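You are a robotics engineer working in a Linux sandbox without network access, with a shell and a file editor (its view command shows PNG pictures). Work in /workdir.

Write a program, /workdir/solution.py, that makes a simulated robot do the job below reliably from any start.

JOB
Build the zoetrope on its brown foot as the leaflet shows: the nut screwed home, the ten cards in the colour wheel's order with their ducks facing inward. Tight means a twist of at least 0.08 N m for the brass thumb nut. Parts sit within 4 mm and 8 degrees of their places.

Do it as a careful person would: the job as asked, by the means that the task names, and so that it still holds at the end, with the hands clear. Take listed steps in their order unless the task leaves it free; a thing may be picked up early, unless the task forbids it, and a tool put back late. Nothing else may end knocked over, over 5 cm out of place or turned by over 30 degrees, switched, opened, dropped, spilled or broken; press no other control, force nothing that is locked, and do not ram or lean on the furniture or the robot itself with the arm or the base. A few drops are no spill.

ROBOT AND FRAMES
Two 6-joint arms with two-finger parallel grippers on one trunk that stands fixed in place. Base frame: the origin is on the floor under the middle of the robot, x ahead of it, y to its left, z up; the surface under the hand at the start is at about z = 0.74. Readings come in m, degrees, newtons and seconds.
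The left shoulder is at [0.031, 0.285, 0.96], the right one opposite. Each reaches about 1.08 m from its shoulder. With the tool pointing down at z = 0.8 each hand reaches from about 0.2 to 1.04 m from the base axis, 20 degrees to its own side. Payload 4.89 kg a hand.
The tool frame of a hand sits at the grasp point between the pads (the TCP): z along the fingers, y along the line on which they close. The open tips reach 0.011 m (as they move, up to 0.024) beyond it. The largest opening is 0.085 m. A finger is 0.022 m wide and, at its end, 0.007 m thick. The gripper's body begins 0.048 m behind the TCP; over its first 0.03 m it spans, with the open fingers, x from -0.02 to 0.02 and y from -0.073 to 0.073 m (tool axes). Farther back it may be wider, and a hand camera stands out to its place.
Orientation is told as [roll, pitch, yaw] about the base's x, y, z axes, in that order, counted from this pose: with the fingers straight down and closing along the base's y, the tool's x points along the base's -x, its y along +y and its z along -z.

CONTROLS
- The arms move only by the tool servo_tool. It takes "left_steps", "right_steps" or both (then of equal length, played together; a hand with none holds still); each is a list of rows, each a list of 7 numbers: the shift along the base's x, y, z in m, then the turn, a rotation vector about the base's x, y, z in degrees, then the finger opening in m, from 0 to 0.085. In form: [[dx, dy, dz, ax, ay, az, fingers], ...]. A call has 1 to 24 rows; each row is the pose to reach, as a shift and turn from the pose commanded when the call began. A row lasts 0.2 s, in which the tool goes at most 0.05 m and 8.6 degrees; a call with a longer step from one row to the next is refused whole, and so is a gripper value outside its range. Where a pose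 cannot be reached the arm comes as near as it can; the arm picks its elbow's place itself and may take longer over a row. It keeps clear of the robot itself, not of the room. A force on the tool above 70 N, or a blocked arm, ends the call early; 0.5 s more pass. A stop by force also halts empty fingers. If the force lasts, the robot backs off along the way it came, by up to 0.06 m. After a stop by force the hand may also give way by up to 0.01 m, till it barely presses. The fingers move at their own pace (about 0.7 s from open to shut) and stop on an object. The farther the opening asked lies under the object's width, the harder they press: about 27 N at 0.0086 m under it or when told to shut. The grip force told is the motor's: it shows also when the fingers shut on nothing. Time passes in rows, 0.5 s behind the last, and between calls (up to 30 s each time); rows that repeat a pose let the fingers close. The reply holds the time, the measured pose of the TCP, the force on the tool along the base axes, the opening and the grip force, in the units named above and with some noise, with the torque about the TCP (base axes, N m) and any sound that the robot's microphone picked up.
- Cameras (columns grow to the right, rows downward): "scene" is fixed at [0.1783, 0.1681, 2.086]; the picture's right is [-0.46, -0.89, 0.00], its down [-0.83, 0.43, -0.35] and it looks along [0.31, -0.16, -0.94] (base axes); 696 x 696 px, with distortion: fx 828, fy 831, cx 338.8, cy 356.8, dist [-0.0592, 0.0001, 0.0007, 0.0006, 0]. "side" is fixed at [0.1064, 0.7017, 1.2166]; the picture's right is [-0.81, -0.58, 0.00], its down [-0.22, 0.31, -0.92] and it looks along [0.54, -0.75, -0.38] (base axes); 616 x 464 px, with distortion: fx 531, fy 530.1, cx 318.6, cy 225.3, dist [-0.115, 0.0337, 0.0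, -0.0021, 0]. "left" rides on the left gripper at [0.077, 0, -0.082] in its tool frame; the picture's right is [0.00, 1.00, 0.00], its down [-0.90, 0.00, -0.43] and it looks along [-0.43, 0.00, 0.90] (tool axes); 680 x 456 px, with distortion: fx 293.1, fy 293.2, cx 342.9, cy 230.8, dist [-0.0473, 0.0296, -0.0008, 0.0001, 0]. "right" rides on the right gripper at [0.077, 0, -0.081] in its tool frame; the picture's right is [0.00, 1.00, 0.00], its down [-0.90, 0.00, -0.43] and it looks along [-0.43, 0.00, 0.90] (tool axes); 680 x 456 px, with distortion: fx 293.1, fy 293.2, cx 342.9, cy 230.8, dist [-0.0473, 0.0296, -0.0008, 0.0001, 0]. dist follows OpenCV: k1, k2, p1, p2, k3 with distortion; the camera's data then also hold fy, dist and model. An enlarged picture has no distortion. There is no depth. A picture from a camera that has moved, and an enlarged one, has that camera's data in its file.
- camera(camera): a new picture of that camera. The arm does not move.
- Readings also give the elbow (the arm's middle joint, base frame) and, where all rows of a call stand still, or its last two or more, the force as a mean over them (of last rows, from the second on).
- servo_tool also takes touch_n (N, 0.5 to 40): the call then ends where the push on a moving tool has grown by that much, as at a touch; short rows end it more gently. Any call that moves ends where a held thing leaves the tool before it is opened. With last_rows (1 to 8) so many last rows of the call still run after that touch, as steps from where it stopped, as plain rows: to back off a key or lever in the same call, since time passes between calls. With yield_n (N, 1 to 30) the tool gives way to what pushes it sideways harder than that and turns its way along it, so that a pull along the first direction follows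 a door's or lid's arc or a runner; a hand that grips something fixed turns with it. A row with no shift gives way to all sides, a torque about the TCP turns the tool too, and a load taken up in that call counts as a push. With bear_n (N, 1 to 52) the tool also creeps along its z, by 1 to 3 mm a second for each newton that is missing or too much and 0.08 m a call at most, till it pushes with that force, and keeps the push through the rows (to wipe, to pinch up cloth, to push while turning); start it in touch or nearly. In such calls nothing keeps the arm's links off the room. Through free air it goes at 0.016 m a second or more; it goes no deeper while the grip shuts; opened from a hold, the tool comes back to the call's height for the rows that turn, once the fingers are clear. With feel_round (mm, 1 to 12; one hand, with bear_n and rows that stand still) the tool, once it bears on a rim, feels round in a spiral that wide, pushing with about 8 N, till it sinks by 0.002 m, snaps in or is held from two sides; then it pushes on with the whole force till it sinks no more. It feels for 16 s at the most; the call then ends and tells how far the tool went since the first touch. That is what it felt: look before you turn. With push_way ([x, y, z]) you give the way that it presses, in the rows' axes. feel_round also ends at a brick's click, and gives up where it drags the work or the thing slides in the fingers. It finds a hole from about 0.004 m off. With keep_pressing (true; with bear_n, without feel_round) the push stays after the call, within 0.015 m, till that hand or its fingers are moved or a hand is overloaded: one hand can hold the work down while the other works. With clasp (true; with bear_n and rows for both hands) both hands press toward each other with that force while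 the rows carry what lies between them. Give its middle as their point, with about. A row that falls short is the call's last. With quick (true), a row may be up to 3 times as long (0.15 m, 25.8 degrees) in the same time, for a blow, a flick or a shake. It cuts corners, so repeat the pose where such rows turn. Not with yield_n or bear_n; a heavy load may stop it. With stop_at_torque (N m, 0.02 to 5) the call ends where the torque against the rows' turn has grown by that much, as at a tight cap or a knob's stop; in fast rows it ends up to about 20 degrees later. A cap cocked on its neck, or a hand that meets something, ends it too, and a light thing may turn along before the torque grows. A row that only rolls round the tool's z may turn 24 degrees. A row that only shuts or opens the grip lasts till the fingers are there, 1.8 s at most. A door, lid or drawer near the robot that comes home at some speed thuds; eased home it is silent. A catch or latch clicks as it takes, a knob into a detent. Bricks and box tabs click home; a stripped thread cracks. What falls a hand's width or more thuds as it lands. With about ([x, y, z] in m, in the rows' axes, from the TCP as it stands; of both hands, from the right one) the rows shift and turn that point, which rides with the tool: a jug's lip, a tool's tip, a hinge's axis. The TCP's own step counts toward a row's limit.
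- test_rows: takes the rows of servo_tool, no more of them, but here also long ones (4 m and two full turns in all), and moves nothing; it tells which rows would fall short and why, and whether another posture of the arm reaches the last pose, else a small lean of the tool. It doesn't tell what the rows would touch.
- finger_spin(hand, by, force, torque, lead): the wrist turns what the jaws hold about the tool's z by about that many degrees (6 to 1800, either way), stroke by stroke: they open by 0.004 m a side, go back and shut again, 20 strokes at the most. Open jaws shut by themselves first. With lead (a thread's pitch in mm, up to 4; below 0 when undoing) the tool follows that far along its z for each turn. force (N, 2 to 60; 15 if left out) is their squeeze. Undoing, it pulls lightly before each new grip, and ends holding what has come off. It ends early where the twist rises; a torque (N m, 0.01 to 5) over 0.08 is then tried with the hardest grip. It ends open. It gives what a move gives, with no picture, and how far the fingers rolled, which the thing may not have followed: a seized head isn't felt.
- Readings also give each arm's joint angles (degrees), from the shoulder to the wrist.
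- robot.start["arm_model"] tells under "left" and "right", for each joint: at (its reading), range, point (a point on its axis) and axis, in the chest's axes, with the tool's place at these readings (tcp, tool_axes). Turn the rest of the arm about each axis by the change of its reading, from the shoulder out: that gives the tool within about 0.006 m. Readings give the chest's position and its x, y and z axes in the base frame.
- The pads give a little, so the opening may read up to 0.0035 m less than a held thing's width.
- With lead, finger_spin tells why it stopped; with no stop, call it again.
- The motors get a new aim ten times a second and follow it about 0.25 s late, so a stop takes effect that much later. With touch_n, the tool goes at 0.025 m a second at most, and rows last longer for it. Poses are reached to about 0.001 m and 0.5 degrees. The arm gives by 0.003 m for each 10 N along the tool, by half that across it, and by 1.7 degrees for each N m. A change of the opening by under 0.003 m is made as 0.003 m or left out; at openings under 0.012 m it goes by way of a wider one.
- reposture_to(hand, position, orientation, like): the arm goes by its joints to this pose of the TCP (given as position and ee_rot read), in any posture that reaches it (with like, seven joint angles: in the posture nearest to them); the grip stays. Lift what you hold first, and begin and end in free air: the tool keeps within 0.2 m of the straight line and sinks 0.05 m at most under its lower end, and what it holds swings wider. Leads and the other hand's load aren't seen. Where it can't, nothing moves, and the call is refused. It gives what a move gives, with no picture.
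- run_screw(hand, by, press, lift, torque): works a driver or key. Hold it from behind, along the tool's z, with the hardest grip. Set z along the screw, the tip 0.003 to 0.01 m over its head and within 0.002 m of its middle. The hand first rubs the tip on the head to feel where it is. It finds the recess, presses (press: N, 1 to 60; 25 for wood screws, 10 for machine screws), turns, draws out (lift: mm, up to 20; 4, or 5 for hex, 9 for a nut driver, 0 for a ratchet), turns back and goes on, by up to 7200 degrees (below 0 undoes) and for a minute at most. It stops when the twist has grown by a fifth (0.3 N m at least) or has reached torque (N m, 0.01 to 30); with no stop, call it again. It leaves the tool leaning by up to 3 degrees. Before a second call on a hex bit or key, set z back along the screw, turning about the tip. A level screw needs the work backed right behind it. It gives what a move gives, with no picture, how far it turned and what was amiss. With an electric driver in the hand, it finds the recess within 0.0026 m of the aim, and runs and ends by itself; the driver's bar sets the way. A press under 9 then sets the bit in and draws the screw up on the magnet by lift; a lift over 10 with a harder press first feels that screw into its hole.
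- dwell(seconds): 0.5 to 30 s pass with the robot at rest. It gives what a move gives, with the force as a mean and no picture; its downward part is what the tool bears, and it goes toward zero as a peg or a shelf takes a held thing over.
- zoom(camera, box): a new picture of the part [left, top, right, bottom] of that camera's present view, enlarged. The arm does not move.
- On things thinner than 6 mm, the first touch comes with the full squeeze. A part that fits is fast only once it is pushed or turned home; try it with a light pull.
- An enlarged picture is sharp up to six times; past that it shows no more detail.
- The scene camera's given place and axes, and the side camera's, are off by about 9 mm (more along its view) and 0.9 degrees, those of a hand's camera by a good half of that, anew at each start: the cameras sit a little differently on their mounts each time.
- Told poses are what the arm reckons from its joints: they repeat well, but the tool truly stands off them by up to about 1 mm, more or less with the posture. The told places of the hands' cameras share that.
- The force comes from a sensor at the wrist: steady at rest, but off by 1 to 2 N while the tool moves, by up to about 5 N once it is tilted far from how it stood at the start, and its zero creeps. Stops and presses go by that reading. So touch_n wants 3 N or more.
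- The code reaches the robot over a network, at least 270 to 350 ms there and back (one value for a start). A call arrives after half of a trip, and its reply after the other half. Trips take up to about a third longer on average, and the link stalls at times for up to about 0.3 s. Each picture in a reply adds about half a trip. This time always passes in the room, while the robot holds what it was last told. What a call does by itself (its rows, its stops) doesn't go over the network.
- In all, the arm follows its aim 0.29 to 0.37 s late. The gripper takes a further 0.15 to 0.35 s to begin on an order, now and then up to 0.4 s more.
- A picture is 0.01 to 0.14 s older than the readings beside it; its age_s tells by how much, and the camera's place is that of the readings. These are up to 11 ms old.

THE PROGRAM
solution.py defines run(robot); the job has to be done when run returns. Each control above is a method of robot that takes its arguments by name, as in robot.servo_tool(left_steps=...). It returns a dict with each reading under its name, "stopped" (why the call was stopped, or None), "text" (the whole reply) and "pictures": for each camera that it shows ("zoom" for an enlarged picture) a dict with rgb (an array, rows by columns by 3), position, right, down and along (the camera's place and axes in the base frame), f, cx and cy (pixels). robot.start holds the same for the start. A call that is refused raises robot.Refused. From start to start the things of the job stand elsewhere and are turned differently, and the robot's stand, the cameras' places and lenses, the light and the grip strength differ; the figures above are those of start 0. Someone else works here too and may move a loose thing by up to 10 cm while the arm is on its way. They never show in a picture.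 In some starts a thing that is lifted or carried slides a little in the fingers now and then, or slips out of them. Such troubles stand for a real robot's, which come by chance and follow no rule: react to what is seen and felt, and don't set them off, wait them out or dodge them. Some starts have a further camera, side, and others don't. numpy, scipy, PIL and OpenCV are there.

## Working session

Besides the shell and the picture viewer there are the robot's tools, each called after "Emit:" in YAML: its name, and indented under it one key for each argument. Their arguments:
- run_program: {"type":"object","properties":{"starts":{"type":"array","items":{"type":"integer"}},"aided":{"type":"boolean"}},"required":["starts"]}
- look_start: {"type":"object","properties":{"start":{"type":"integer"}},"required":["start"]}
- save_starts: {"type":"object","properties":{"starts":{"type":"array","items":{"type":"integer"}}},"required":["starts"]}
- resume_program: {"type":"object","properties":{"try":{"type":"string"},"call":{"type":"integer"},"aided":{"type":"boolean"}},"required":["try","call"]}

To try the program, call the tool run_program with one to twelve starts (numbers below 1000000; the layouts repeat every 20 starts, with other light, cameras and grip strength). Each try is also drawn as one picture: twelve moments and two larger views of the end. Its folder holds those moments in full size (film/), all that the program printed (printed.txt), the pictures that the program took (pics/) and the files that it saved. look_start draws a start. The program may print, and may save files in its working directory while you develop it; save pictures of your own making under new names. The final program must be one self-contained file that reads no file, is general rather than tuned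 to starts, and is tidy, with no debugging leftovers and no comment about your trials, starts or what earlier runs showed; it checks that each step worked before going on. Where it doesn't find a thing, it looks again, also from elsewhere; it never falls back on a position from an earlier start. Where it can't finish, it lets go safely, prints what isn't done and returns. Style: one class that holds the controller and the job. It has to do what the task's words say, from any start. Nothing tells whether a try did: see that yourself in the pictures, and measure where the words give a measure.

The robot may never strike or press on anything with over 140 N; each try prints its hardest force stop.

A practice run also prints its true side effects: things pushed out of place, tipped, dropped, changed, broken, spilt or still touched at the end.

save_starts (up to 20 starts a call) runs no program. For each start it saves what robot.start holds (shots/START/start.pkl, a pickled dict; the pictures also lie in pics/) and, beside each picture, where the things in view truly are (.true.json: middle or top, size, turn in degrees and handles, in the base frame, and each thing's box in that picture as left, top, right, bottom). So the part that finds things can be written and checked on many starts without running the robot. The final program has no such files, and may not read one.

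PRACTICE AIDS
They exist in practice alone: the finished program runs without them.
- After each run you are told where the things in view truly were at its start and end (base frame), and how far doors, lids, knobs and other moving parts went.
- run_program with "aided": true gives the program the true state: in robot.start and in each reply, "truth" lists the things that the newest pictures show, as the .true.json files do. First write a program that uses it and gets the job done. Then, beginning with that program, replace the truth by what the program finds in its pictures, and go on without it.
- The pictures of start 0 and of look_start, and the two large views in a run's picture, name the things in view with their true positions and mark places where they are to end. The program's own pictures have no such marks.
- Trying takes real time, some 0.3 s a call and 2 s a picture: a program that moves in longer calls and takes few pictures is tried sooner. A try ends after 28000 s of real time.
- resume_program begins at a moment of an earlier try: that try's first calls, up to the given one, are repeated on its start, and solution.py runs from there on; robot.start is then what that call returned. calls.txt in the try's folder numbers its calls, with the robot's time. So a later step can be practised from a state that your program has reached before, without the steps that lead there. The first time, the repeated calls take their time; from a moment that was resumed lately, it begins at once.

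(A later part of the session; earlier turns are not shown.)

Emit:
run_program:
  starts: [520,523,526,531]
  aided: true

```text
start 520: the program ran to its end; ended at 924 s after 430 calls; force stops 0; side effects: none; picture: runs/018_start520/film.png
truly, at the start (base frame, m): bearing bead middle [0.73, -0.04, 0.763], turned -109.0 degrees; drum disc middle [0.524, 0.173, 0.776], turned 31.0 degrees; picture card middle [0.73, -0.19, 0.796], turned -90.0 degrees; picture card middle [0.58, -0.31, 0.796], turned -90.0 degrees; picture card middle [0.73, -0.31, 0.796], turned -90.0 degrees; picture card middle [0.58, -0.19, 0.796], turned -90.0 degrees; picture card middle [0.655, -0.28, 0.796], turned -90.0 degrees; picture card middle [0.655, -0.16, 0.796], turned -90.0 degrees; picture card middle [0.73, -0.25, 0.796], turned -90.0 degrees; picture card middle [0.58, -0.25, 0.796], turned -90.0 degrees; picture card middle [0.655, -0.22, 0.796], turned -90.0 degrees; picture card middle [0.655, -0.34, 0.796], turned -90.0 degrees; drum band middle [0.791, 0.331, 0.768], turned -8.0 degrees; thick washer middle [0.786, -0.201, 0.76], turned -75.0 degrees; brass thumb nut middle [0.824, -0.012, 0.763], turned -144.0 degrees; zoetrope foot middle [0.62, -0.015, 0.807], turned -90.0 degrees
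truly, at the end (base frame, m): bearing bead middle [0.62, -0.015, 0.789], turned -65.0 degrees; drum disc middle [0.62, -0.015, 0.816], turned -180.0 degrees; picture card middle [0.66, 0.04, 0.836], turned -36.0 degrees; picture card middle [0.68, 0.005, 0.836], turned -72.0 degrees; picture card middle [0.73, -0.31, 0.796], turned -90.0 degrees; picture card middle [0.58, -0.19, 0.796], turned -90.0 degrees; picture card middle [0.68, -0.034, 0.836], turned -108.0 degrees; picture card middle [0.655, -0.16, 0.796], turned -90.0 degrees; picture card middle [0.658, -0.067, 0.836], turned -144.0 degrees; picture card middle [0.58, -0.25, 0.796], turned -90.0 degrees; picture card middle [0.655, -0.22, 0.796], turned -90.0 degrees; picture card middle [0.575, 0.174, 0.757], turned -15.0 degrees; drum band middle [0.791, 0.331, 0.768], turned -8.0 degrees; thick washer middle [0.786, -0.201, 0.76], turned -75.0 degrees; brass thumb nut middle [0.824, -0.012, 0.763], turned -144.0 degrees; orange t-shirt middle [0.694, 0.557, 0.778], its own corners (two of the hem, then the upper outer ends) [[0.65, 0.572, 0.745], [0.705, 0.575, 0.745], [0.793, 0.576, 0.745], [0.649, 0.506, 0.745]], the middle of its top edge [0.723, 0.555, 0.801], 19% lying open
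ok ['purple']

start 523: the program ran to its end; ended at 720 s after 336 calls; force stops 0; side effects: none; picture: runs/018_start523/film.png
truly, at the start (base frame, m): bearing bead middle [0.911, 0.109, 0.763], turned -45.0 degrees; drum disc middle [0.71, 0.18, 0.776], turned -90.0 degrees; picture card middle [0.83, -0.19, 0.796], turned -90.0 degrees; picture card middle [0.68, -0.31, 0.796], turned -90.0 degrees; picture card middle [0.83, -0.31, 0.796], turned -90.0 degrees; picture card middle [0.68, -0.19, 0.796], turned -90.0 degrees; picture card middle [0.755, -0.28, 0.796], turned -90.0 degrees; picture card middle [0.755, -0.16, 0.796], turned -90.0 degrees; picture card middle [0.83, -0.25, 0.796], turned -90.0 degrees; picture card middle [0.68, -0.25, 0.796], turned -90.0 degrees; picture card middle [0.755, -0.22, 0.796], turned -90.0 degrees; picture card middle [0.755, -0.34, 0.796], turned -90.0 degrees; drum band middle [0.958, 0.313, 0.766], turned -32.0 degrees; thick washer middle [0.881, -0.217, 0.76], turned 27.0 degrees; brass thumb nut middle [0.841, 0.06, 0.763], turned 72.0 degrees; zoetrope foot middle [0.72, -0.015, 0.807], turned -90.0 degrees
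truly, at the end (base frame, m): bearing bead middle [0.72, -0.015, 0.789], turned -46.0 degrees; drum disc middle [0.72, -0.015, 0.816], turned -72.0 degrees; picture card middle [0.759, -0.068, 0.836], turned -144.0 degrees; picture card middle [0.68, -0.31, 0.796], turned -90.0 degrees; picture card middle [0.83, -0.31, 0.796], turned -90.0 degrees; picture card middle [0.702, -0.187, 0.773], turned 179.0 degrees; picture card middle [0.755, -0.28, 0.796], turned -90.0 degrees; picture card middle [0.755, -0.16, 0.796], turned -90.0 degrees; picture card middle [0.83, -0.25, 0.796], turned -90.0 degrees; picture card middle [0.68, -0.25, 0.796], turned -90.0 degrees; picture card middle [0.755, -0.22, 0.796], turned -90.0 degrees; picture card middle [0.755, -0.34, 0.796], turned -90.0 degrees; drum band middle [0.958, 0.313, 0.766], turned -32.0 degrees; thick washer middle [0.881, -0.217, 0.76], turned 27.0 degrees; brass thumb nut middle [0.841, 0.06, 0.763], turned 72.0 degrees; zoetrope foot middle [0.72, -0.015, 0.807], turned -90.0 degrees
KeyError('drag') ['red']

start 526: the program ran to its end; ended at 420 s after 193 calls; force stops 0; side effects: none; picture: runs/018_start526/film.png
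truly, at the start (base frame, m): bearing bead middle [0.721, -0.15, 0.763], turned 157.0 degrees; drum disc middle [0.577, 0.109, 0.776], turned 85.0 degrees; picture card middle [0.78, -0.24, 0.796], turned -90.0 degrees; picture card middle [0.63, -0.36, 0.796], turned -90.0 degrees; picture card middle [0.78, -0.36, 0.796], turned -90.0 degrees; picture card middle [0.63, -0.24, 0.796], turned -90.0 degrees; picture card middle [0.705, -0.33, 0.796], turned -90.0 degrees; picture card middle [0.705, -0.21, 0.796], turned -90.0 degrees; picture card middle [0.78, -0.3, 0.796], turned -90.0 degrees; picture card middle [0.63, -0.3, 0.796], turned -90.0 degrees; picture card middle [0.705, -0.27, 0.796], turned -90.0 degrees; picture card middle [0.705, -0.39, 0.796], turned -90.0 degrees; drum band middle [0.81, 0.235, 0.768], turned -90.0 degrees; thick washer middle [0.83, -0.177, 0.76], turned -102.0 degrees; brass thumb nut middle [0.843, 0.07, 0.763], turned -139.0 degrees; zoetrope foot middle [0.67, -0.065, 0.807], turned -90.0 degrees
truly, at the end (base frame, m): bearing bead middle [0.67, -0.065, 0.789], turned 76.0 degrees; drum disc middle [0.67, -0.065, 0.816], turned 109.0 degrees; picture card middle [0.709, -0.117, 0.836], turned -144.0 degrees; picture card middle [0.641, -0.203, 0.773], turned -151.0 degrees; picture card middle [0.78, -0.36, 0.796], turned -90.0 degrees; picture card middle [0.629, -0.24, 0.796], turned -90.0 degrees; picture card middle [0.705, -0.33, 0.796], turned -90.0 degrees; picture card middle [0.705, -0.21, 0.796], turned -90.0 degrees; picture card middle [0.78, -0.3, 0.796], turned -90.0 degrees; picture card middle [0.63, -0.3, 0.796], turned -90.0 degrees; picture card middle [0.705, -0.27, 0.796], turned -90.0 degrees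; picture card middle [0.705, -0.39, 0.796], turned -90.0 degrees; drum band middle [0.81, 0.235, 0.768], turned -90.0 degrees; thick washer middle [0.83, -0.177, 0.76], turned -102.0 degrees; brass thumb nut middle [0.843, 0.07, 0.763], turned -139.0 degrees; zoetrope board middle [0.73, -0.065, 0.756], turned -90.0 degrees
KeyError('drag') ['red']

start 531: the program ran to its end; ended at 784 s after 393 calls; force stops 0; side effects: none; picture: runs/018_start531/film.png
truly, at the start (base frame, m): bearing bead middle [0.86, -0.144, 0.763], turned 127.0 degrees; drum disc middle [0.664, 0.172, 0.776], turned -175.0 degrees; picture card middle [0.83, -0.19, 0.796], turned -90.0 degrees; picture card middle [0.68, -0.31, 0.796], turned -90.0 degrees; picture card middle [0.83, -0.31, 0.796], turned -90.0 degrees; picture card middle [0.68, -0.19, 0.796], turned -90.0 degrees; picture card middle [0.755, -0.28, 0.796], turned -90.0 degrees; picture card middle [0.755, -0.16, 0.796], turned -90.0 degrees; picture card middle [0.83, -0.25, 0.796], turned -90.0 degrees; picture card middle [0.68, -0.25, 0.796], turned -90.0 degrees; picture card middle [0.755, -0.22, 0.796], turned -90.0 degrees; picture card middle [0.755, -0.34, 0.796], turned -90.0 degrees; drum band middle [0.928, 0.309, 0.768], turned 170.0 degrees; thick washer middle [0.836, 0.002, 0.76], turned -112.0 degrees; brass thumb nut middle [0.907, -0.224, 0.763], turned -112.0 degrees; zoetrope foot middle [0.72, -0.015, 0.807], turned -90.0 degrees
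truly, at the end (base frame, m): bearing bead middle [0.72, -0.015, 0.789], turned 156.0 degrees; drum disc middle [0.72, -0.014, 0.816], turned -72.0 degrees; picture card middle [0.78, 0.006, 0.836], turned -72.0 degrees; picture card middle [0.758, -0.066, 0.836], turned -144.0 degrees; picture card middle [0.83, -0.31, 0.796], turned -90.0 degrees; picture card middle [0.783, -0.035, 0.836], turned -108.0 degrees; picture card middle [0.755, -0.28, 0.796], turned -90.0 degrees; picture card middle [0.755, -0.159, 0.796], turned -90.0 degrees; picture card middle [0.83, -0.25, 0.796], turned -90.0 degrees; picture card middle [0.703, -0.199, 0.773], turned -98.0 degrees; picture card middle [0.755, -0.22, 0.796], turned -91.0 degrees; picture card middle [0.755, -0.34, 0.796], turned -90.0 degrees; drum band middle [0.928, 0.309, 0.768], turned 170.0 degrees; thick washer middle [0.836, 0.002, 0.76], turned -112.0 degrees; brass thumb nut middle [0.907, -0.224, 0.763], turned -112.0 degrees; orange t-shirt middle [0.794, 0.557, 0.778], its own corners (two of the hem, then the upper outer ends) [[0.75, 0.572, 0.745], [0.805, 0.575, 0.745], [0.893, 0.576, 0.745], [0.749, 0.506, 0.745]], the middle of its top edge [0.823, 0.555, 0.801], 19% lying open
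ok ['orange']
```

```bash
cd /workdir/dev; ls; wc -l src/*.py sol.py; cat show.sh; cat /workdir/solution.py
```

```text
C.pkl
D.pkl
R.pkl
RF.pkl
__pycache__
base.py
base2.py
build.sh
calls.py
cams9.pkl
d1.txt
d2.txt
data.py
dump.py
dump2.py
ed.py
edge_401.pkl
edge_407.pkl
edge_408.pkl
edge_409.pkl
edge_416.pkl
edge_418.pkl
harness.py
lean.py
m.jpg
m2.jpg
mont.py
nut.py
o1.png
o1.txt
o16.png
o2.txt
o3.png
rows.pkl
scene_0.jpg
scene_12.jpg
scene_18.jpg
scene_6.jpg
set2_221.pkl
set2_222.pkl
set2_223.pkl
set2_224.pkl
set2_226.pkl
set2_228.pkl
set2_230.pkl
set2_233.pkl
set2_238.pkl
set_221.pkl
set_222.pkl
set_223.pkl
set_224.pkl
set_226.pkl
set_228.pkl
set_229.pkl
set_230.pkl
set_231.pkl
set_233.pkl
set_238.pkl
sheet.py
show.sh
side_0.jpg
side_12.jpg
side_18.jpg
side_6.jpg
slides.py
sol.py
sol012.py
sol015.py
sol016.py
sol017.py
src
src_old
t1.py
t10.py
t11.py
t12.py
t13.py
t14.py
t15.py
t16.py
t17.py
t18.py
t19.py
t2.py
t20.py
t21.py
t22.py
t23.py
t24.py
t25.py
t26.py
t27.py
t28.py
t29.py
t3.py
t30.py
t31.py
t32.py
t33.py
t34.py
t35.py
t36.py
t37.py
t38.py
t39.py
t4.py
t40.py
t41.py
t42.py
t43.py
t44.py
t45.py
t46.py
t5.py
t6.py
t7.py
t8.py
t9.py
top_500.pkl
top_503.pkl
top_506.pkl
top_511.pkl
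tr.py
vis.py
wrap016.py
   248 src/a_head.py
   324 src/a_parts.py
   116 src/a_search.py
   360 src/b_robot.py
   772 src/c_job.py
  1820 sol.py
  3640 total
#!/bin/bash
for d in "$@"; do echo == $d; sed -n '/on spindle disc/,$p' /workdir/runs/$d/dbg.txt | grep -v -e '^   cand' -e 'drum scores' -e brought -e '^   seen' -e ' drum \[' -e 'on spindle disc' -e ' standing ' -e 'in slot' -e 'r card \[' | awk '/^plan/{p=$0; next} {if(p)print p; p=""; print}' | sed 's/| tcp \(\[[^]]*\]\).*F/\1 F/; s/np.float64//g; s/stopped in row [0-9]* ([a-z]* hand)://; s/the force on the tool changed[^[]*/touch /; s/; the commanded[^[]*/ /; s/array//; s/{.name.*yaw/yaw/; s/, .foot_top.*//; s/  */ /g' | grep -v 'r gripped card .* 7[345]\.[0-9 ]*\] F' | cut -c1-140; done
import sys, traceback, pickle, copy
sys.path.insert(0,'/workdir/dev')
from sol017 import *
from harness import Rec, Dropper
np.set_printoptions(precision=4,suppress=True,linewidth=200,legacy='1.25')
def pk(v):
    v=copy.copy(v); v.rgb=v.rgb.astype(np.uint8); v.hidden=v.hidden.astype(np.uint8); return v
class Z(Zoetrope):
    def true(self,colour):
        C=np.array(self.robot.truth['bearing bead']['centre'])-self.axis; C[2]=.756
        T=[{**t,'p':np.array(t['centre'])-C} for t in self.robot.now if t['name']=='picture card']
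        return T[list(COLOURS).index(colour)] if len(T)==10 else None
    def note(self,colour,views,point,place,share):
        t=self.true(colour); self.looks+=1
        if self.looks>12: raise RuntimeError('too long')
        if t is None: print('FOUND ?',(place[:3,3]*1000).round(),share); return
        print('FOUND',self.robot.k,colour,'err %.1f share %.2f'%(np.linalg.norm(t['p']-place[:3,3])*1e3,share),(t['p']*1000).round(),t['yaw'],t['tilt'])
        pickle.dump((colour,point,[pk(v) for v in views],t,dict(self.rack),dict(self.standing),self.axis,dict(self.board),self.mount),self.f); self.f.flush()
    def build(self):
        self.set_up(); self.read_rack()
        self.travel("right", self.within_reach("right", tool_pose([0.09, -0.2, 0.23])))
        self.survey.append(self.look("right")); self.take_stock(); self.view_spindle("right")
        for name in ("bead","disc"):
            self.mount_part(name); self.done.append(name)
        order=['red']+[str(c) for c in self.rng.permutation(list(COLOURS)[1:])]; first=int(self.rng.integers(1,5))
        way=self.next_slot("right",order); watch=self.watch_from("left")
        for i,colour in enumerate(order[:first+4]):
            n=len(self.standing); self.looks=0
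            if not self.take_card(colour): print('no card',colour); return
            if i>=first: self.dropper.hand="right"; self.dropper.left=int(self.rng.integers(8,26))
            if self.set_card(colour,watch,way,False): way=STATION; continue
            self.next_slot("right",order)
            if len(self.standing)<=i:
                self.recover_card(colour)
                way=self.next_slot("left",order); watch=self.watch_from("left"); ok=self.set_card(colour,watch,way,False); print('RECOVERED',colour,ok,self.true(colour))
                if not ok: return
            way=self.next_slot("right",order); watch=self.watch_from("left")
def run(robot):
    keep=sys.stdout; sys.stdout=open('dbg.txt','w',buffering=1); msg='ok'
    d=Dropper(robot); r=Rec(d); z=Z(r); z.dropper=d; z.rng=np.random.default_rng(int(abs(r.start['left_position'][0])*1e6+abs(r.start['right_position'][1])*1e4)); z.f=open('found.pkl','wb')
    try: z.run()
    except Exception as e: traceback.print_exc(file=sys.stdout); msg=repr(e)
    r.save(); sys.stdout=keep; print(msg, z.done[-1:])
```

```bash
cd /workdir/dev; cat src/c_job.py
```

```text
    # ------------------------------------------------------------ finding things

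    def sweep(self):
        """Fresh views of the whole board and the table round it."""
        self.survey = []
        for hand in HANDS:
            self.opening[hand] = WIDE
            for x, y in ((0.09, 0.22), (0.06, 0.04), (-0.1, 0.08), (-0.1, 0.3)):
                self.travel(hand, self.within_reach(hand, tool_pose([x, y * SIDE[hand], 0.23])))
                self.survey.append(self.look(hand))
        self.take_stock()

    def take_stock(self):
        """Notes where the loose parts seem to lie, so as to keep clear of them."""
        self.likely = {name: candidates(self.survey, name, "disc" in self.done)[:3]
                       for name in (*PARTS, "band") if name not in self.done}
        self.loose = {name: pose(points[0]) for name, points in self.likely.items() if points}

    def fit_part(self, hand, view, name, point):
        if name == "band":
            return fit_band([view], pose(point), [0.01, 0.01, 0.008, 8, 8, 1e-3])
        if name == "disc":
            return fit_disc(self.close_up(hand, view, point, 0.1), pose(point), [0.015, 0.015, 0.008, 8, 8, 20])
        shifts = spread(0.004, 0.001)
        return fit_ring(self.close_up(hand, view, point, 0.03), name, pose(point),
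                        [0.003, 0.003, 0.0002, 0.1, 0.1, 1e-3], raster(shifts, shifts, 0, 0, 0, 0))

    def measure(self, hand, name, near):
        """The pose of a loose part that the hand's camera sees at a place or in its neighbourhood, or None."""
        view = self.look(hand)
        fits = [self.fit_part(hand, view, name, near)]
        if fits[0][2] < 0.7:
            fits += [self.fit_part(hand, view, name, point)
                     for point in candidates([view], name, "disc" in self.done, near, (0.2, 0.2))[:2]]
        place, _, share = best_of(fits)
        self.say(hand, 'measure', name, (place[:3, 3] * 1000).round(1), 'tilt %.1f share %.2f' % (tilt_of(place), share), np.round([f[2] for f in fits], 2))  #DBG
        return place if share > 0.42 else None

    def find(self, name):
        """Looks closely at the likely places of a part; surveys the board afresh if it is at none."""
        for attempt in range(3):
            if attempt:
                self.sweep()
            for point in self.likely[name][:3 if attempt else 1]:
                hand = "left" if point[1] > 0 else "right"
                self.opening[hand] = WIDE
                self.travel(hand, self.within_reach(hand, tool_pose([*point[:2] + [0.02, 0], 0.16])))
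                place = self.measure(hand, name, point)
                if place is not None:
                    return place
        raise RuntimeError(f"the {name} was not found")

    def look_down_axis(self, hand, height, pitch=0.0):
        """A view from straight over the spindle."""
        def strain(tool):
            return (abs(tool_angles(tool)[0] - now) + 1e4 * max(0, 0.02 - self.spare_reach(hand, tool))
                    + 1e3 * (self.twist(hand, tool) > 160))

        now = tool_angles(self.tool(hand))[0]
        self.opening[hand] = WIDE
        self.travel(hand, min((self.viewpoint(hand, self.axis + height * UP, yaw, 0, pitch)
                               for yaw in range(-150, 151, 15)), key=strain), settle=2)
        return self.look(hand)

    def view_spindle(self, hand):
        """Measures where the spindle stands; returns the view down it and a close-up."""
        view = self.look_down_axis(hand, 0.235)
        near = self.close_up(hand, view, self.axis + TIP * UP, 0.022)
        rim, shifts = circle(TIP_RADIUS, 0, 36), spread(0.003, 0.0002)
        start = best_guess(near, rim, pose(self.axis + TIP * UP) @ raster(shifts, shifts, 0, 0, 0, 0), 0.0003)
        tip, _, share = fit_outline([near], rim, start, [0.001, 0.001, 1e-5, 0.01, 0.01, 0.01], (0.0004, 0.0003),
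                                    edge_finder(least=0.02))
        self.say(hand, 'spindle', (tip[:3, 3] * 1000).round(2), 'share %.2f' % share)  #DBG
        if share > 0.35:
            self.axis = tip[:3, 3] * [1, 1, 0]
        return view, near

    def watch_from(self, hand):
        """A view down on the drum from a hand's own side."""
        self.opening[hand] = WIDE
        camera = self.axis + [-0.02, 0.2 * SIDE[hand], 0.33]
        self.travel(hand, self.within_reach(hand, self.viewpoint(hand, camera, 0, -20 * SIDE[hand], 0)),
                    settle=3, apart=0.15)
        return self.look(hand)

    # ------------------------------------------------------------ picking things up

    def other_cards(self):
        """The poses of the middles of the cards that stand in the rack and in the drum."""
        drum = [pose(self.axis + DRUM * UP, turn(way)) @ SLOT @ inverse(PIVOT) for way in self.standing]
        return [place @ CARD_MIDDLE for place in (*self.rack.values(), *drum)]

    def obstacles(self, skip=None):
        """Points on everything that stands on or beside the board."""
        def wall(points, top, bottom=-0.017):
            return np.vstack([points * [1, 1, 0] + z * UP for z in np.arange(top, bottom, -0.007)])

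        def post(place, radius, *heights):
            return wall(circle(radius, 0, int(radius * 900) + 6)[:, :3] + place, *heights)

        def fence(corners, top):
            return wall(np.vstack([segment(a, b, 0.006)[:, :3] for a, b in zip(corners, corners[1:])]), top)

        (x0, y0), (x1, y1) = RACK_CORNERS
        card = np.array([[-0.02, 0, 0], [0.02, 0, 0]])
        points = [fence([(x0, y0, 0), (x0, y1, 0), (x1, y1, 0), (x1, y0, 0), (x0, y0, 0)], RACK_TOP - 0.004),
                  fence([(-0.2, 0.445, 0), (0.2, 0.445, 0)], 0.08), post(self.axis, 0.004, TIP),
                  post(self.axis, FOOT_RADIUS, FOOT_TOP), post(self.axis, 0.066, 0.01)]
        points += [post(np.r_[peg, 0], 0.003, 0.008) for peg in PEGS]
        points += [fence(apply(middle, card), middle[2, 3] + CARD_HEIGHT / 2) for middle in self.other_cards()]
        points += [segment((0.19 + 0.577 * z, -0.21, z), (0.19 + 0.577 * z, 0.21, z), 0.01)[:, :3]
                   for z in np.arange(0, 0.24, 0.012)]
        if "disc" in self.done:
            points += [post(self.axis, radius, DRUM + RIM, DRUM) for radius in (0.057, 0.068, DISC_RADIUS)]
            points.append(post(self.axis, PARTS["disc"].radius, TIP))
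        for name, place in self.loose.items():
            if name in ("band", "disc") and name not in (*self.done, skip):
                points += [post(place[:3, 3], radius, BAND_HEIGHT + 0.012) for radius in (0.03, DISC_RADIUS)]
            if name in PARTS and name not in (*self.done, skip):
                points.append(post(place[:3, 3], PARTS[name].radius, place[2, 3] + PARTS[name].height))
        return np.vstack(points)

    def clearance(self, hand, tool, opening, points):
        """The least distance from the gripper and its camera to these points, or from all but its fingers to the board."""
        camera = self.mount[hand][:3, 3]
        boxes = np.array(finger_boxes(opening) + [[(-0.042, -0.05, -0.28), (0.042, 0.05, -0.075)],
                                                  [camera - (0.04, 0.025, 0.03), camera + (0.022, 0.025, 0.016)]])
        corners = apply(tool, np.vstack([box_corners(box) for box in boxes[4:]]))
        local = apply(inverse(tool), points)[:, None]
        gaps = np.linalg.norm(np.maximum(np.maximum(boxes[:, 0] - local, local - boxes[:, 1]), 0), axis=-1)
        return min(gaps.min(), (corners[:, 2] - terrain(corners, False)).min())

    def plan_grip(self, name, options, hands=HANDS, best=None):
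        """Of tool poses with their costs, the one with the most room and reach to spare; else the best so far."""
        points = self.obstacles(name)
        if options:
            points = points[np.argsort(np.linalg.norm(points - options[0][0][:3, 3], axis=1))[:4000]]
        for hand, (tool, cost) in product(hands, options):
            hover = tool @ pose([0, 0, -0.06])
            spare, twist = min(self.spare_reach(hand, tool), self.spare_reach(hand, hover)), self.twist(hand, tool)
            cost += 0.003 * twist + 10 * max(0, 0.05 - spare) - 3 * SIDE[hand] * tool[1, 3]
            if spare < 0.01 or twist > 150 or abs(tool_angles(tool)[0]) > 165 or best and cost > best.cost:
                continue
            room = self.clearance(hand, tool, opening_for(name), points)
            sight = np.linspace(apply(tool, [0, 0, 0.012]), apply(hover, self.mount[hand][:3, 3]), 16)
            cost += 300 * max(0, 0.012 - room) + 3000 * max(0, 0.002 - room)
            cost += 100 * max(0, 0.016 - np.linalg.norm(points[:, None] - sight, axis=-1).min()) * (name in self.loose)
            if not best or cost < best.cost:
                best = SimpleNamespace(name=name, hand=hand, tool=tool, cost=cost, room=room)
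        if best and best.name == name: print('plan', name, len(options), best and (best.hand, tool_angles(best.tool).round(), 'cost %.2f clear %.1f spare %.0f' % (best.cost, 1000 * best.room, 1000 * self.spare_reach(best.hand, best.tool))))  #DBG
        return best

    def holds(self, hand, name):
        least = max(thickness_of(name) - 0.0045, squeeze_for(name) + 0.0012)
        return least < self.width(hand) < thickness_of(name) + 0.003

    def carried(self, hand):
        """The pose of the thing in a hand."""
        return self.tool(hand) @ self.held[hand]

    def grip(self, hand, name, place, tool):
        """Feels its way down to the tool pose and shuts the fingers; False, and backs off, if that takes nothing."""
        if not self.move(hand, tool, step=0.005, touch_n=5) and self.tool(hand)[2, 3] > tool[2, 3] + 0.0006:
            self.move(hand, tool, touch_n=5)
        if np.linalg.norm((self.tool(hand) - tool)[:3, 3]) < (0.006 if squeeze_for(name) else 0.003):
            self.set_fingers(hand, squeeze_for(name))
            self.say(hand, 'gripped', name)  #DBG
            if self.holds(hand, name):
                self.held[hand], self.load[hand] = inverse(self.tool(hand)) @ place, name
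                return True
            self.set_fingers(hand, opening_for(name))
        self.move(hand, tool @ pose([0, 0, -0.06]))
        return False

    def pick(self, name, caught=None):
        """Takes a loose part, or one that is caught at a known place; returns the hand that holds it, or None."""
        place = self.find(name) if caught is None else caught
        for _ in range(4):
            plan = self.plan_grip(name, grips(name, place))
            if plan is None:
                raise RuntimeError(f"the {name} lies out of reach")
            hand, tool = plan.hand, plan.tool
            self.opening[hand] = opening_for(name)
            self.travel(hand, shifted(tool, 0.06 * UP), max(0.16, tool[2, 3] + 0.06), settle=2)
            seen = self.measure(hand, name, place[:3, 3]) if caught is None else caught
            if seen is None:
                return None
            shift, place = (seen - place)[:3, 3], seen
            if np.linalg.norm(shift) < 0.004:
                if not self.grip(hand, name, place, shifted(tool, shift * [1, 1, 0.5])):
                    return None
                self.move(hand, shifted(self.tool(hand), 0.025 * UP), step=0.008, settle=0)
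                return hand
        return None

    def bring(self, hand, held, goal, drop=0.006, tolerance=0.0004, **options):
        """Brings a pose that rides with the tool down to a goal in steps, each correcting what the last one missed."""
        for rest in (drop, drop / 2, 0, 0, 0):
            target = shifted(goal, rest * UP)
            here = self.tool(hand)
            miss = (target - here @ held)[:3, 3]
            if rest == 0 and np.hypot(*miss[:2]) < tolerance and abs(miss[2]) < 0.001:
                break
            wanted = target @ inverse(held)
            if np.linalg.norm(six_of(inverse(here) @ wanted)[3:]) < np.radians(0.7):
                wanted = shifted(here, miss)
            if self.move(hand, wanted, settle=2, **options):
                return False
        self.say(hand, 'brought', ((self.tool(hand) @ held - goal)[:3, 3] * 1000).round(2))  #DBG
        return True

    def level_goal(self, hand, position):
        """A level pose there for a held round part, turned so that the arm is at ease."""
        def strain(goal):
            tool = goal @ inverse(self.held[hand])
            return 0.002 * self.twist(hand, tool) - 10 * min(self.spare_reach(hand, tool), 0.05)

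        return min((pose(position, turn(yaw)) for yaw in range(0, 360, 5)), key=strain)

    def free_spot(self):
        """A clear place on the mat that both hands reach."""
        spots = plane_points(np.array([-0.02, 0.1, 0]), (0.1, 0.16), 0.02).reshape(-1, 3)
        room = np.linalg.norm((spots[:, None] - self.obstacles())[..., :2], axis=-1).min(1)
        reach = [min(self.spare_reach(hand, tool_pose(spot + 0.1 * UP)) for hand in HANDS) for spot in spots]
        return spots[(np.minimum(room, 0.11) + 2 * np.minimum(reach, 0.02)).argmax()]

    def lay_down(self, hand):
        """Sets what a hand holds on a free spot, as flat as the arm can."""
        name, held, spot = self.load[hand], self.held[hand], self.free_spot()
        is_card = name in ("card", "width", "length")
        shape = apply(held, apply(CARD_MIDDLE, card_rim()[:, :3]) if is_card else np.zeros((1, 3)))
        options = []
        for lean, yaw in product(leanings([15, 30, 45]), range(0, 360, 15)):
            tool = pose(rotation=lean @ turn(yaw) @ DOWN)
            points, up = apply(tool, shape), (tool @ held)[2, 1 if is_card else 2]
            options.append((shifted(tool, spot - np.r_[points.mean(0)[:2], points[:, 2].min()]),
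                            0.2 * np.degrees(np.arccos(min(1, max(up, -0.97 * up * is_card))))))
        plan = self.plan_grip(name, options, [hand])
        if plan is None:
            raise RuntimeError("there is no free spot within reach")
        if not self.travel(hand, shifted(plan.tool, 0.02 * UP), 0.21, settle=2):
            self.move(hand, shifted(plan.tool, -0.001 * UP), step=0.003, touch_n=4)
        self.say(hand, 'laid down', (spot * 1000).round())  #DBG
        self.set_fingers(hand, min(self.width(hand) + 0.016, WIDE))
        self.move(hand, self.tool(hand) @ pose([0, 0, -0.06]), step=0.012)

    # ------------------------------------------------------------ parts on the spindle

    def measure_held(self, hand, name):
        """Finds where a ring or the disc sits in the fingers now."""
        view = self.look(hand)
        guess = view.tool @ self.held[hand]
        if name == "disc":
            place, _, share = best_of([fit_disc(view, shifted(guess, -down * UP), [0.005, 0.005, 0.005, 5, 5, 20])
                                       for down in (0, 0.012)])
        else:
            near, shifts = self.close_up(hand, view, apply(guess, PARTS[name].height * UP), 0.03), spread(0.01, 0.001)
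            place, _, share = fit_ring(near, name, guess, [0.005, 0.0004, 0.005, 0.5, 10, 1e-3],
< truncated lines 260-496 >
...          slot = slot_pose(drum, way)
            self.measure_card(watch, near)
            aim = slot @ pose([0, (0, 0, 0.0008, -0.0008, 0.0016, -0.0016)[attempt], 0.012])
            if self.bring(hand, self.held[hand], aim, 0.008, touch_n=4):
                self.move(hand, self.carried(hand) @ pose([0, 0, -0.0135]) @ inverse(self.held[hand]),
                          step=0.0015, touch_n=4)
            self.say(hand, 'in slot', ((inverse(slot) @ self.carried(hand))[:3, 3] * 1000).round(1))  #DBG
            if not self.holds(hand, "card"):
                return None
            if np.linalg.norm((self.carried(hand) - slot)[:3, 3]) < 0.0025:
                return slot
        raise RuntimeError("a card would not go into its slot")

    def set_card(self, colour, watch, way, last):
        """Puts the held card in and turns the next slot to the station; True if it is then seen to stand there."""
        slot = self.insert_card(watch, way)
        self.lost = self.tool("right")[:3, 3]
        if slot is None:
            self.set_fingers("right", opening_for("card"))
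            return False
        stopped = not last and self.swing("right", STATION + 36 - bearing(slot[:3, 3] - self.axis))
        place = self.carried("right")
        self.leave_card("right")
        seen = card_colour(self.close_up("left", watch, place[:3, 3], 0.06), place, (0.013, 0.015, 0.017))
        print('   seen', colour, seen, None if seen is None else colour_miss(seen, colour, 0.8).round(2))  #DBG
        return not stopped and seen is not None and colour_miss(seen, colour, 0.8) < 0.3

    def set_cards(self, order):
        for _ in range(10):
            way, watch = self.next_slot("right", order), None
            rest = [colour for colour in order if colour not in self.done]
            if not rest:
                return
            for colour in rest:
                if colour not in self.rack or not self.take_card(colour):
                    self.recover_card(colour)
                    self.view_spindle("left")
                    way, watch = self.next_slot("left", order), None
                watch = watch or self.watch_from("left")
                if not self.set_card(colour, watch, way, colour == order[-1]):
                    self.say("right", 'ANOMALY', colour)  #DBG
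                    break
                self.done.append(colour)
                way = STATION
        raise RuntimeError("the cards could not all be put in")

    def straighten_cards(self, hand):
        """Leans inward every card that leans out, where it would catch the band."""
        for _ in range(4):
            drum = self.read_drum(hand)
            ways = [way for way, lean in self.standing.items() if lean > 1.2]
            for way in ways:
                self.reseat_card(hand, drum, way)
            if not ways:
                return

    # ------------------------------------------------------------ a card that has fallen

    def circle_round(self, point, half, phase):
        """Close-ups of a place from five sides."""
        hand, views = "left" if point[1] > 0.1 else "right", []
        self.opening[hand] = WIDE
        middle = np.clip(-self.posture(hand, tool_pose(point))[1], -15, 15) + phase
        yaws = middle + np.array([-130, -65, 0, 65, 130])
        for yaw in yaws if tool_angles(self.tool(hand))[0] < middle else yaws[::-1]:
            camera = np.minimum(point * [1, 1, 0] - 0.17 * heading(yaw) + 0.25 * UP, [0.2, 1, 1])
            self.travel(hand, self.within_reach(hand, self.viewpoint(hand, camera, yaw)), settle=2)
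            views.append(self.close_up(hand, self.look(hand), point, half))
        return views

    def find_card(self, colour, near):
        """The pose of the middle of a card that has fallen near a place, and whether its way round is sure."""
        slots = [pose([x, y, RACK_FLOOR], turn(90)) @ CARD_MIDDLE for x, ys in RACK_ROWS.items() for y in ys]
        for wide, phase in ((0.14, 12), (0.18, -20), (0.24, 0)):
            middle, views = pose(near * [1, 1, 0]), []
            for half, turned, enough in ((wide, phase, 0.8), (0.07, -phase, 0.42)):
                views += self.circle_round(middle[:3, 3], half, turned)
                middle, share = search_card(views[-5:], colour, middle[:3, 3], [middle, *slots], self.other_cards())
                self.note(colour, views[-5:], near, middle, share)  #DBG
                if share > enough:
                    return right_way_round(views, colour, middle)
        raise RuntimeError(f"the {colour} card fell and was not found")

    def plan_rescue(self, middle, sure, failed):
        """The best hold on a fallen card, and whether it is fit for the drum or for handing over."""
        holds = [("card", ["right"], face_grips(middle, [0], [0], [0], [0]), True),
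                 ("width", ["left"], edge_grips("width", middle, (90, 270), (-0.5, -0.25)), True)] * sure
        holds += [(name, HANDS, edge_grips(name, middle, range(0, 360, 15), spread(1, 0.25)), False)
                  for name in ("width", "length")]
        holds += [("card", HANDS, face_grips(middle, range(0, 360, 90), (0, 180), (-1, 0, 1), (-20, 0, 20)), False),
                  ("drag", HANDS, drag_holds(middle), False)]
        best = None, False
        for name, hands, options, ready in holds:
            options = [(tool, cost + 3 * (not ready) + 2 * sum(np.abs(tool - old).max() < 0.3 for old in failed))
                       for tool, cost in options if tilt_of(tool) > 133]
            plan = self.plan_grip(name, options, hands, best[0])
            best = best if plan is best[0] else (plan, ready)
        return best

    def way_out(self, hand, middle, heights, margin):
        """The shortest free shift of the hand that takes a card so far out from under the drum."""
        tool, card, points = self.tool(hand), apply(middle, card_rim(step=0.006)[:, :3]), self.obstacles()
        points = cKDTree(points[np.linalg.norm(points - tool[:3, 3], axis=1) < 0.16])

        def trouble(shift):
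            there = card + shift
            under = (np.linalg.norm((there - self.axis)[:, :2], axis=1) < DISC_RADIUS + margin) & (there[:, 2] < DRUM)
            gaps = np.array([(points.query(card + share * shift)[0].min(),
                              self.clearance(hand, shifted(tool, share * shift), self.width(hand), points.data))
                             for share in (0.25, 0.5, 0.75, 1)])
            return (np.hypot(*shift[:2]) + 0.2 * under.any() + 0.1 * (terrain(there, False) < 0).mean()
                    + 5 * np.maximum(0, 0.008 - gaps).sum())

        return min((length * heading(way) + height * UP for length in np.arange(margin - 0.003, 0.1, 0.015)
                    for way in range(0, 360, 20 if length else 360) for height in heights), key=trouble)

    def drag_card(self, hand, middle, tool):
        """Slides a card into the open under the shut fingertips."""
        self.move(hand, tool @ pose(0.03 * UP), step=0.005, touch_n=4)
        if self.tool(hand)[2, 3] < tool[2, 3] + 0.008:
            shift = self.way_out(hand, middle, [0], 0.025)
            self.say(hand, 'drag', (shift * 1000).round())  #DBG
            self.move(hand, shifted(self.tool(hand), shift), step=0.005, bear_n=4)
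        self.move(hand, self.tool(hand) @ pose(-0.07 * UP), step=0.012)

    def hand_over(self):
        """Passes the card that the left hand holds by its width to the right hand; True if that then holds it."""
        held = self.held["left"]
        card = pose([-0.07, 0.15, 0.13], turn(-25, 45) @ turn(0 if held[2, 1] < 0 else 180))
        self.make_room("right", pose(self.axis))
        if self.travel("left", card @ inverse(held), 0.2, settle=2, apart=0) or not self.holds("left", "width"):
            return False
        card = self.carried("left")
        self.opening["right"] = 0.026
        self.travel("right", card @ top_grip(-0.03), 0.24, apart=0)
        if not self.grip("right", "card", card, card @ top_grip()):
            return False
        self.held["right"] = inverse(top_grip())
        self.set_fingers("left", 0.056)
        self.move("left", self.tool("left") @ pose([0, 0, -0.07]), step=0.02)
        return self.holds("right", "card")

    def recover_card(self, colour):
        """Gets a fallen card back into the right hand, by way of a free spot and the left hand if need be."""
        failed = []
        for _ in range(10):
            middle, sure = self.find_card(colour, self.lost)
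            plan, ready = self.plan_rescue(middle, sure, failed)
            if plan is None:
                break
            hand, self.lost = plan.hand, middle[:3, 3]
            self.opening[hand] = opening_for(plan.name)
            self.travel(hand, plan.tool @ pose([0, 0, -0.07]), 0.17, settle=2)
            self.look(hand)
            if plan.name == "drag":
                self.drag_card(hand, middle, plan.tool)
            elif self.grip(hand, plan.name, middle @ inverse(CARD_MIDDLE), plan.tool):
                shift = self.way_out(hand, middle, (0.022, 0.008), 0.003)
                self.say(hand, 'lift', (shift * 1000).round())  #DBG
                self.move(hand, shifted(self.tool(hand), shift), step=0.005, touch_n=5)
            if self.held[hand] is None or not self.holds(hand, plan.name):
                failed.append(plan.tool)
                continue
            if ready and (hand == "right" or self.hand_over()):
                return
            if self.holds(hand, plan.name):
                self.lay_down(hand)
            self.lost = apply(self.tool(hand), [0, 0, 0.05])
        raise RuntimeError(f"the {colour} card fell and could not be taken up again")

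    # ------------------------------------------------------------ band

    def measure_band(self, hand, watch, slack):
        """Finds where the band sits in the fingers, by both hands' cameras."""
        view = self.look(hand)
        guess = view.tool @ self.held[hand]
        place, _, share = fit_band([view, self.close_up(other_hand(hand), watch, guess[:3, 3], 0.1)], guess, slack)
        self.say(hand, 'band held', (six_of(inverse(guess) @ place) * [1e3, 1e3, 1e3, 57.3, 57.3, 57.3]).round(1), (place[:3, 3] * 1000).round(1), 'tilt %.1f share %.2f' % (tilt_of(place), share))  #DBG
        if share > 0.2:
            self.held[hand] = inverse(view.tool) @ place

    def lower_band(self, hand, watch):
        """Lowers the held band over the cards as far as the fingers can go; True if it is round them all."""
        goal = self.level_goal(hand, self.axis + (CARD_TOPS + 0.022) * UP)
        for _ in range(2):
            tool = goal @ inverse(self.held[hand])
            self.travel(hand, tool, tool[2, 3], settle=2, apart=0.1)
            if not self.holds(hand, "band"):
                return False
            self.measure_band(hand, watch, [0.01, 0.01, 0.01, 8, 8, 1e-3])
        if self.bring(hand, self.held[hand], shifted(goal, -0.019 * UP), touch_n=4):
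            room = apply(self.tool(hand), [0, 0, tip_reach(0)])[2] - CARD_TOPS - 0.0015
            self.move(hand, shifted(self.tool(hand), -room * UP), step=0.002, touch_n=3)
        if not self.holds(hand, "band"):
            return False
        self.measure_band(hand, watch, [0.003, 0.003, 0.006, 5, 5, 1e-3])
        return apply(self.carried(hand), circle(BAND_INNER, 0)[:, :3])[:, 2].max() < CARD_TOPS - 0.006

    def put_on_band(self, hand, watch):
        """Lets the held band down over the cards, unless it is lost on the way."""
        for _ in range(3):
            if self.lower_band(hand, watch) or not self.holds(hand, "band"):
                self.set_fingers(hand, 0.016)
                self.move(hand, self.rise(hand, 0.19), step=0.02)
                return
            self.move(hand, shifted(self.tool(hand), 0.04 * UP), step=0.01)
            self.make_room(hand, pose(self.axis))
            self.straighten_cards(other_hand(hand))
            watch = self.watch_from(other_hand(hand))
        raise RuntimeError("the band would not go over the cards")

    def band_on_drum(self):
        """The band's pose if it lies on the drum, at its place or caught on the cards; else None."""
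        views = [self.watch_from(hand) for hand in HANDS]
        views = [self.close_up(hand, view, self.axis + 0.08 * UP, 0.11) for hand, view in zip(HANDS, views)]
        guesses = [pose(self.axis + height * UP) for height in (BAND_SEAT, CARD_TOPS)]
        guesses += [pose(self.axis + 0.09 * UP, lean) for lean in leanings([20])]
        place, _, share = best_of([fit_band(views, guess, [0.006, 0.006, 0.01, 6, 6, 1e-3]) for guess in guesses])
        self.say("right", 'band on drum', (place[:3, 3] * 1000).round(1), 'tilt %.1f share %.2f' % (tilt_of(place), share))  #DBG
        return place if share > 0.22 else None

    def set_band(self):
        caught = None
        self.straighten_cards("right")
        for _ in range(6):
            hand = self.pick("band", caught)
            if hand is None:
                continue
            self.put_on_band(hand, self.watch_from(other_hand(hand)))
            caught = self.band_on_drum()
            if caught is not None and caught[2, 3] < BAND_SEAT + 0.004 and tilt_of(caught) < 4:
                return
        raise RuntimeError("the band could not be put on")

    # ------------------------------------------------------------ the whole job

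    def build(self):
        self.set_up()
        self.read_rack()
        self.travel("right", self.within_reach("right", tool_pose([0.09, -0.2, 0.23])))
        self.survey.append(self.look("right"))
        self.take_stock()
        self.view_spindle("right")
        for name in PARTS:
            hand = self.mount_part(name)
            self.done.append(name)
        self.screw_nut(hand)
        self.done.append("tightening")
        order = self.read_wheel()
        self.set_cards(order)
        self.set_band()
        self.done.append("band")
        self.set_cards(order)

    def clear_hands(self):
        """Sets down whatever is still held and takes both hands away from the work."""
        for hand in self.board:
            if self.held[hand] is not None and self.width(hand) > 0.001:
                self.lay_down(hand)
            elif not self.opening[hand]:
                self.set_fingers(hand, self.width(hand) + 0.012)
        for hand in self.board:
            self.park(hand)

    def run(self):
        for stage in (self.build, self.clear_hands):
            try:
                stage()
            except (RuntimeError, self.robot.Refused) as trouble:
                print("Stopped:", trouble)
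        missing = [step + " card" * (step in COLOURS) for step in (*PARTS, "tightening", *COLOURS, "band")
                   if step not in self.done]
        print("Not done: " + ", ".join(missing) if missing else "The zoetrope is built.")


def run(robot):
    Zoetrope(robot).run()
```

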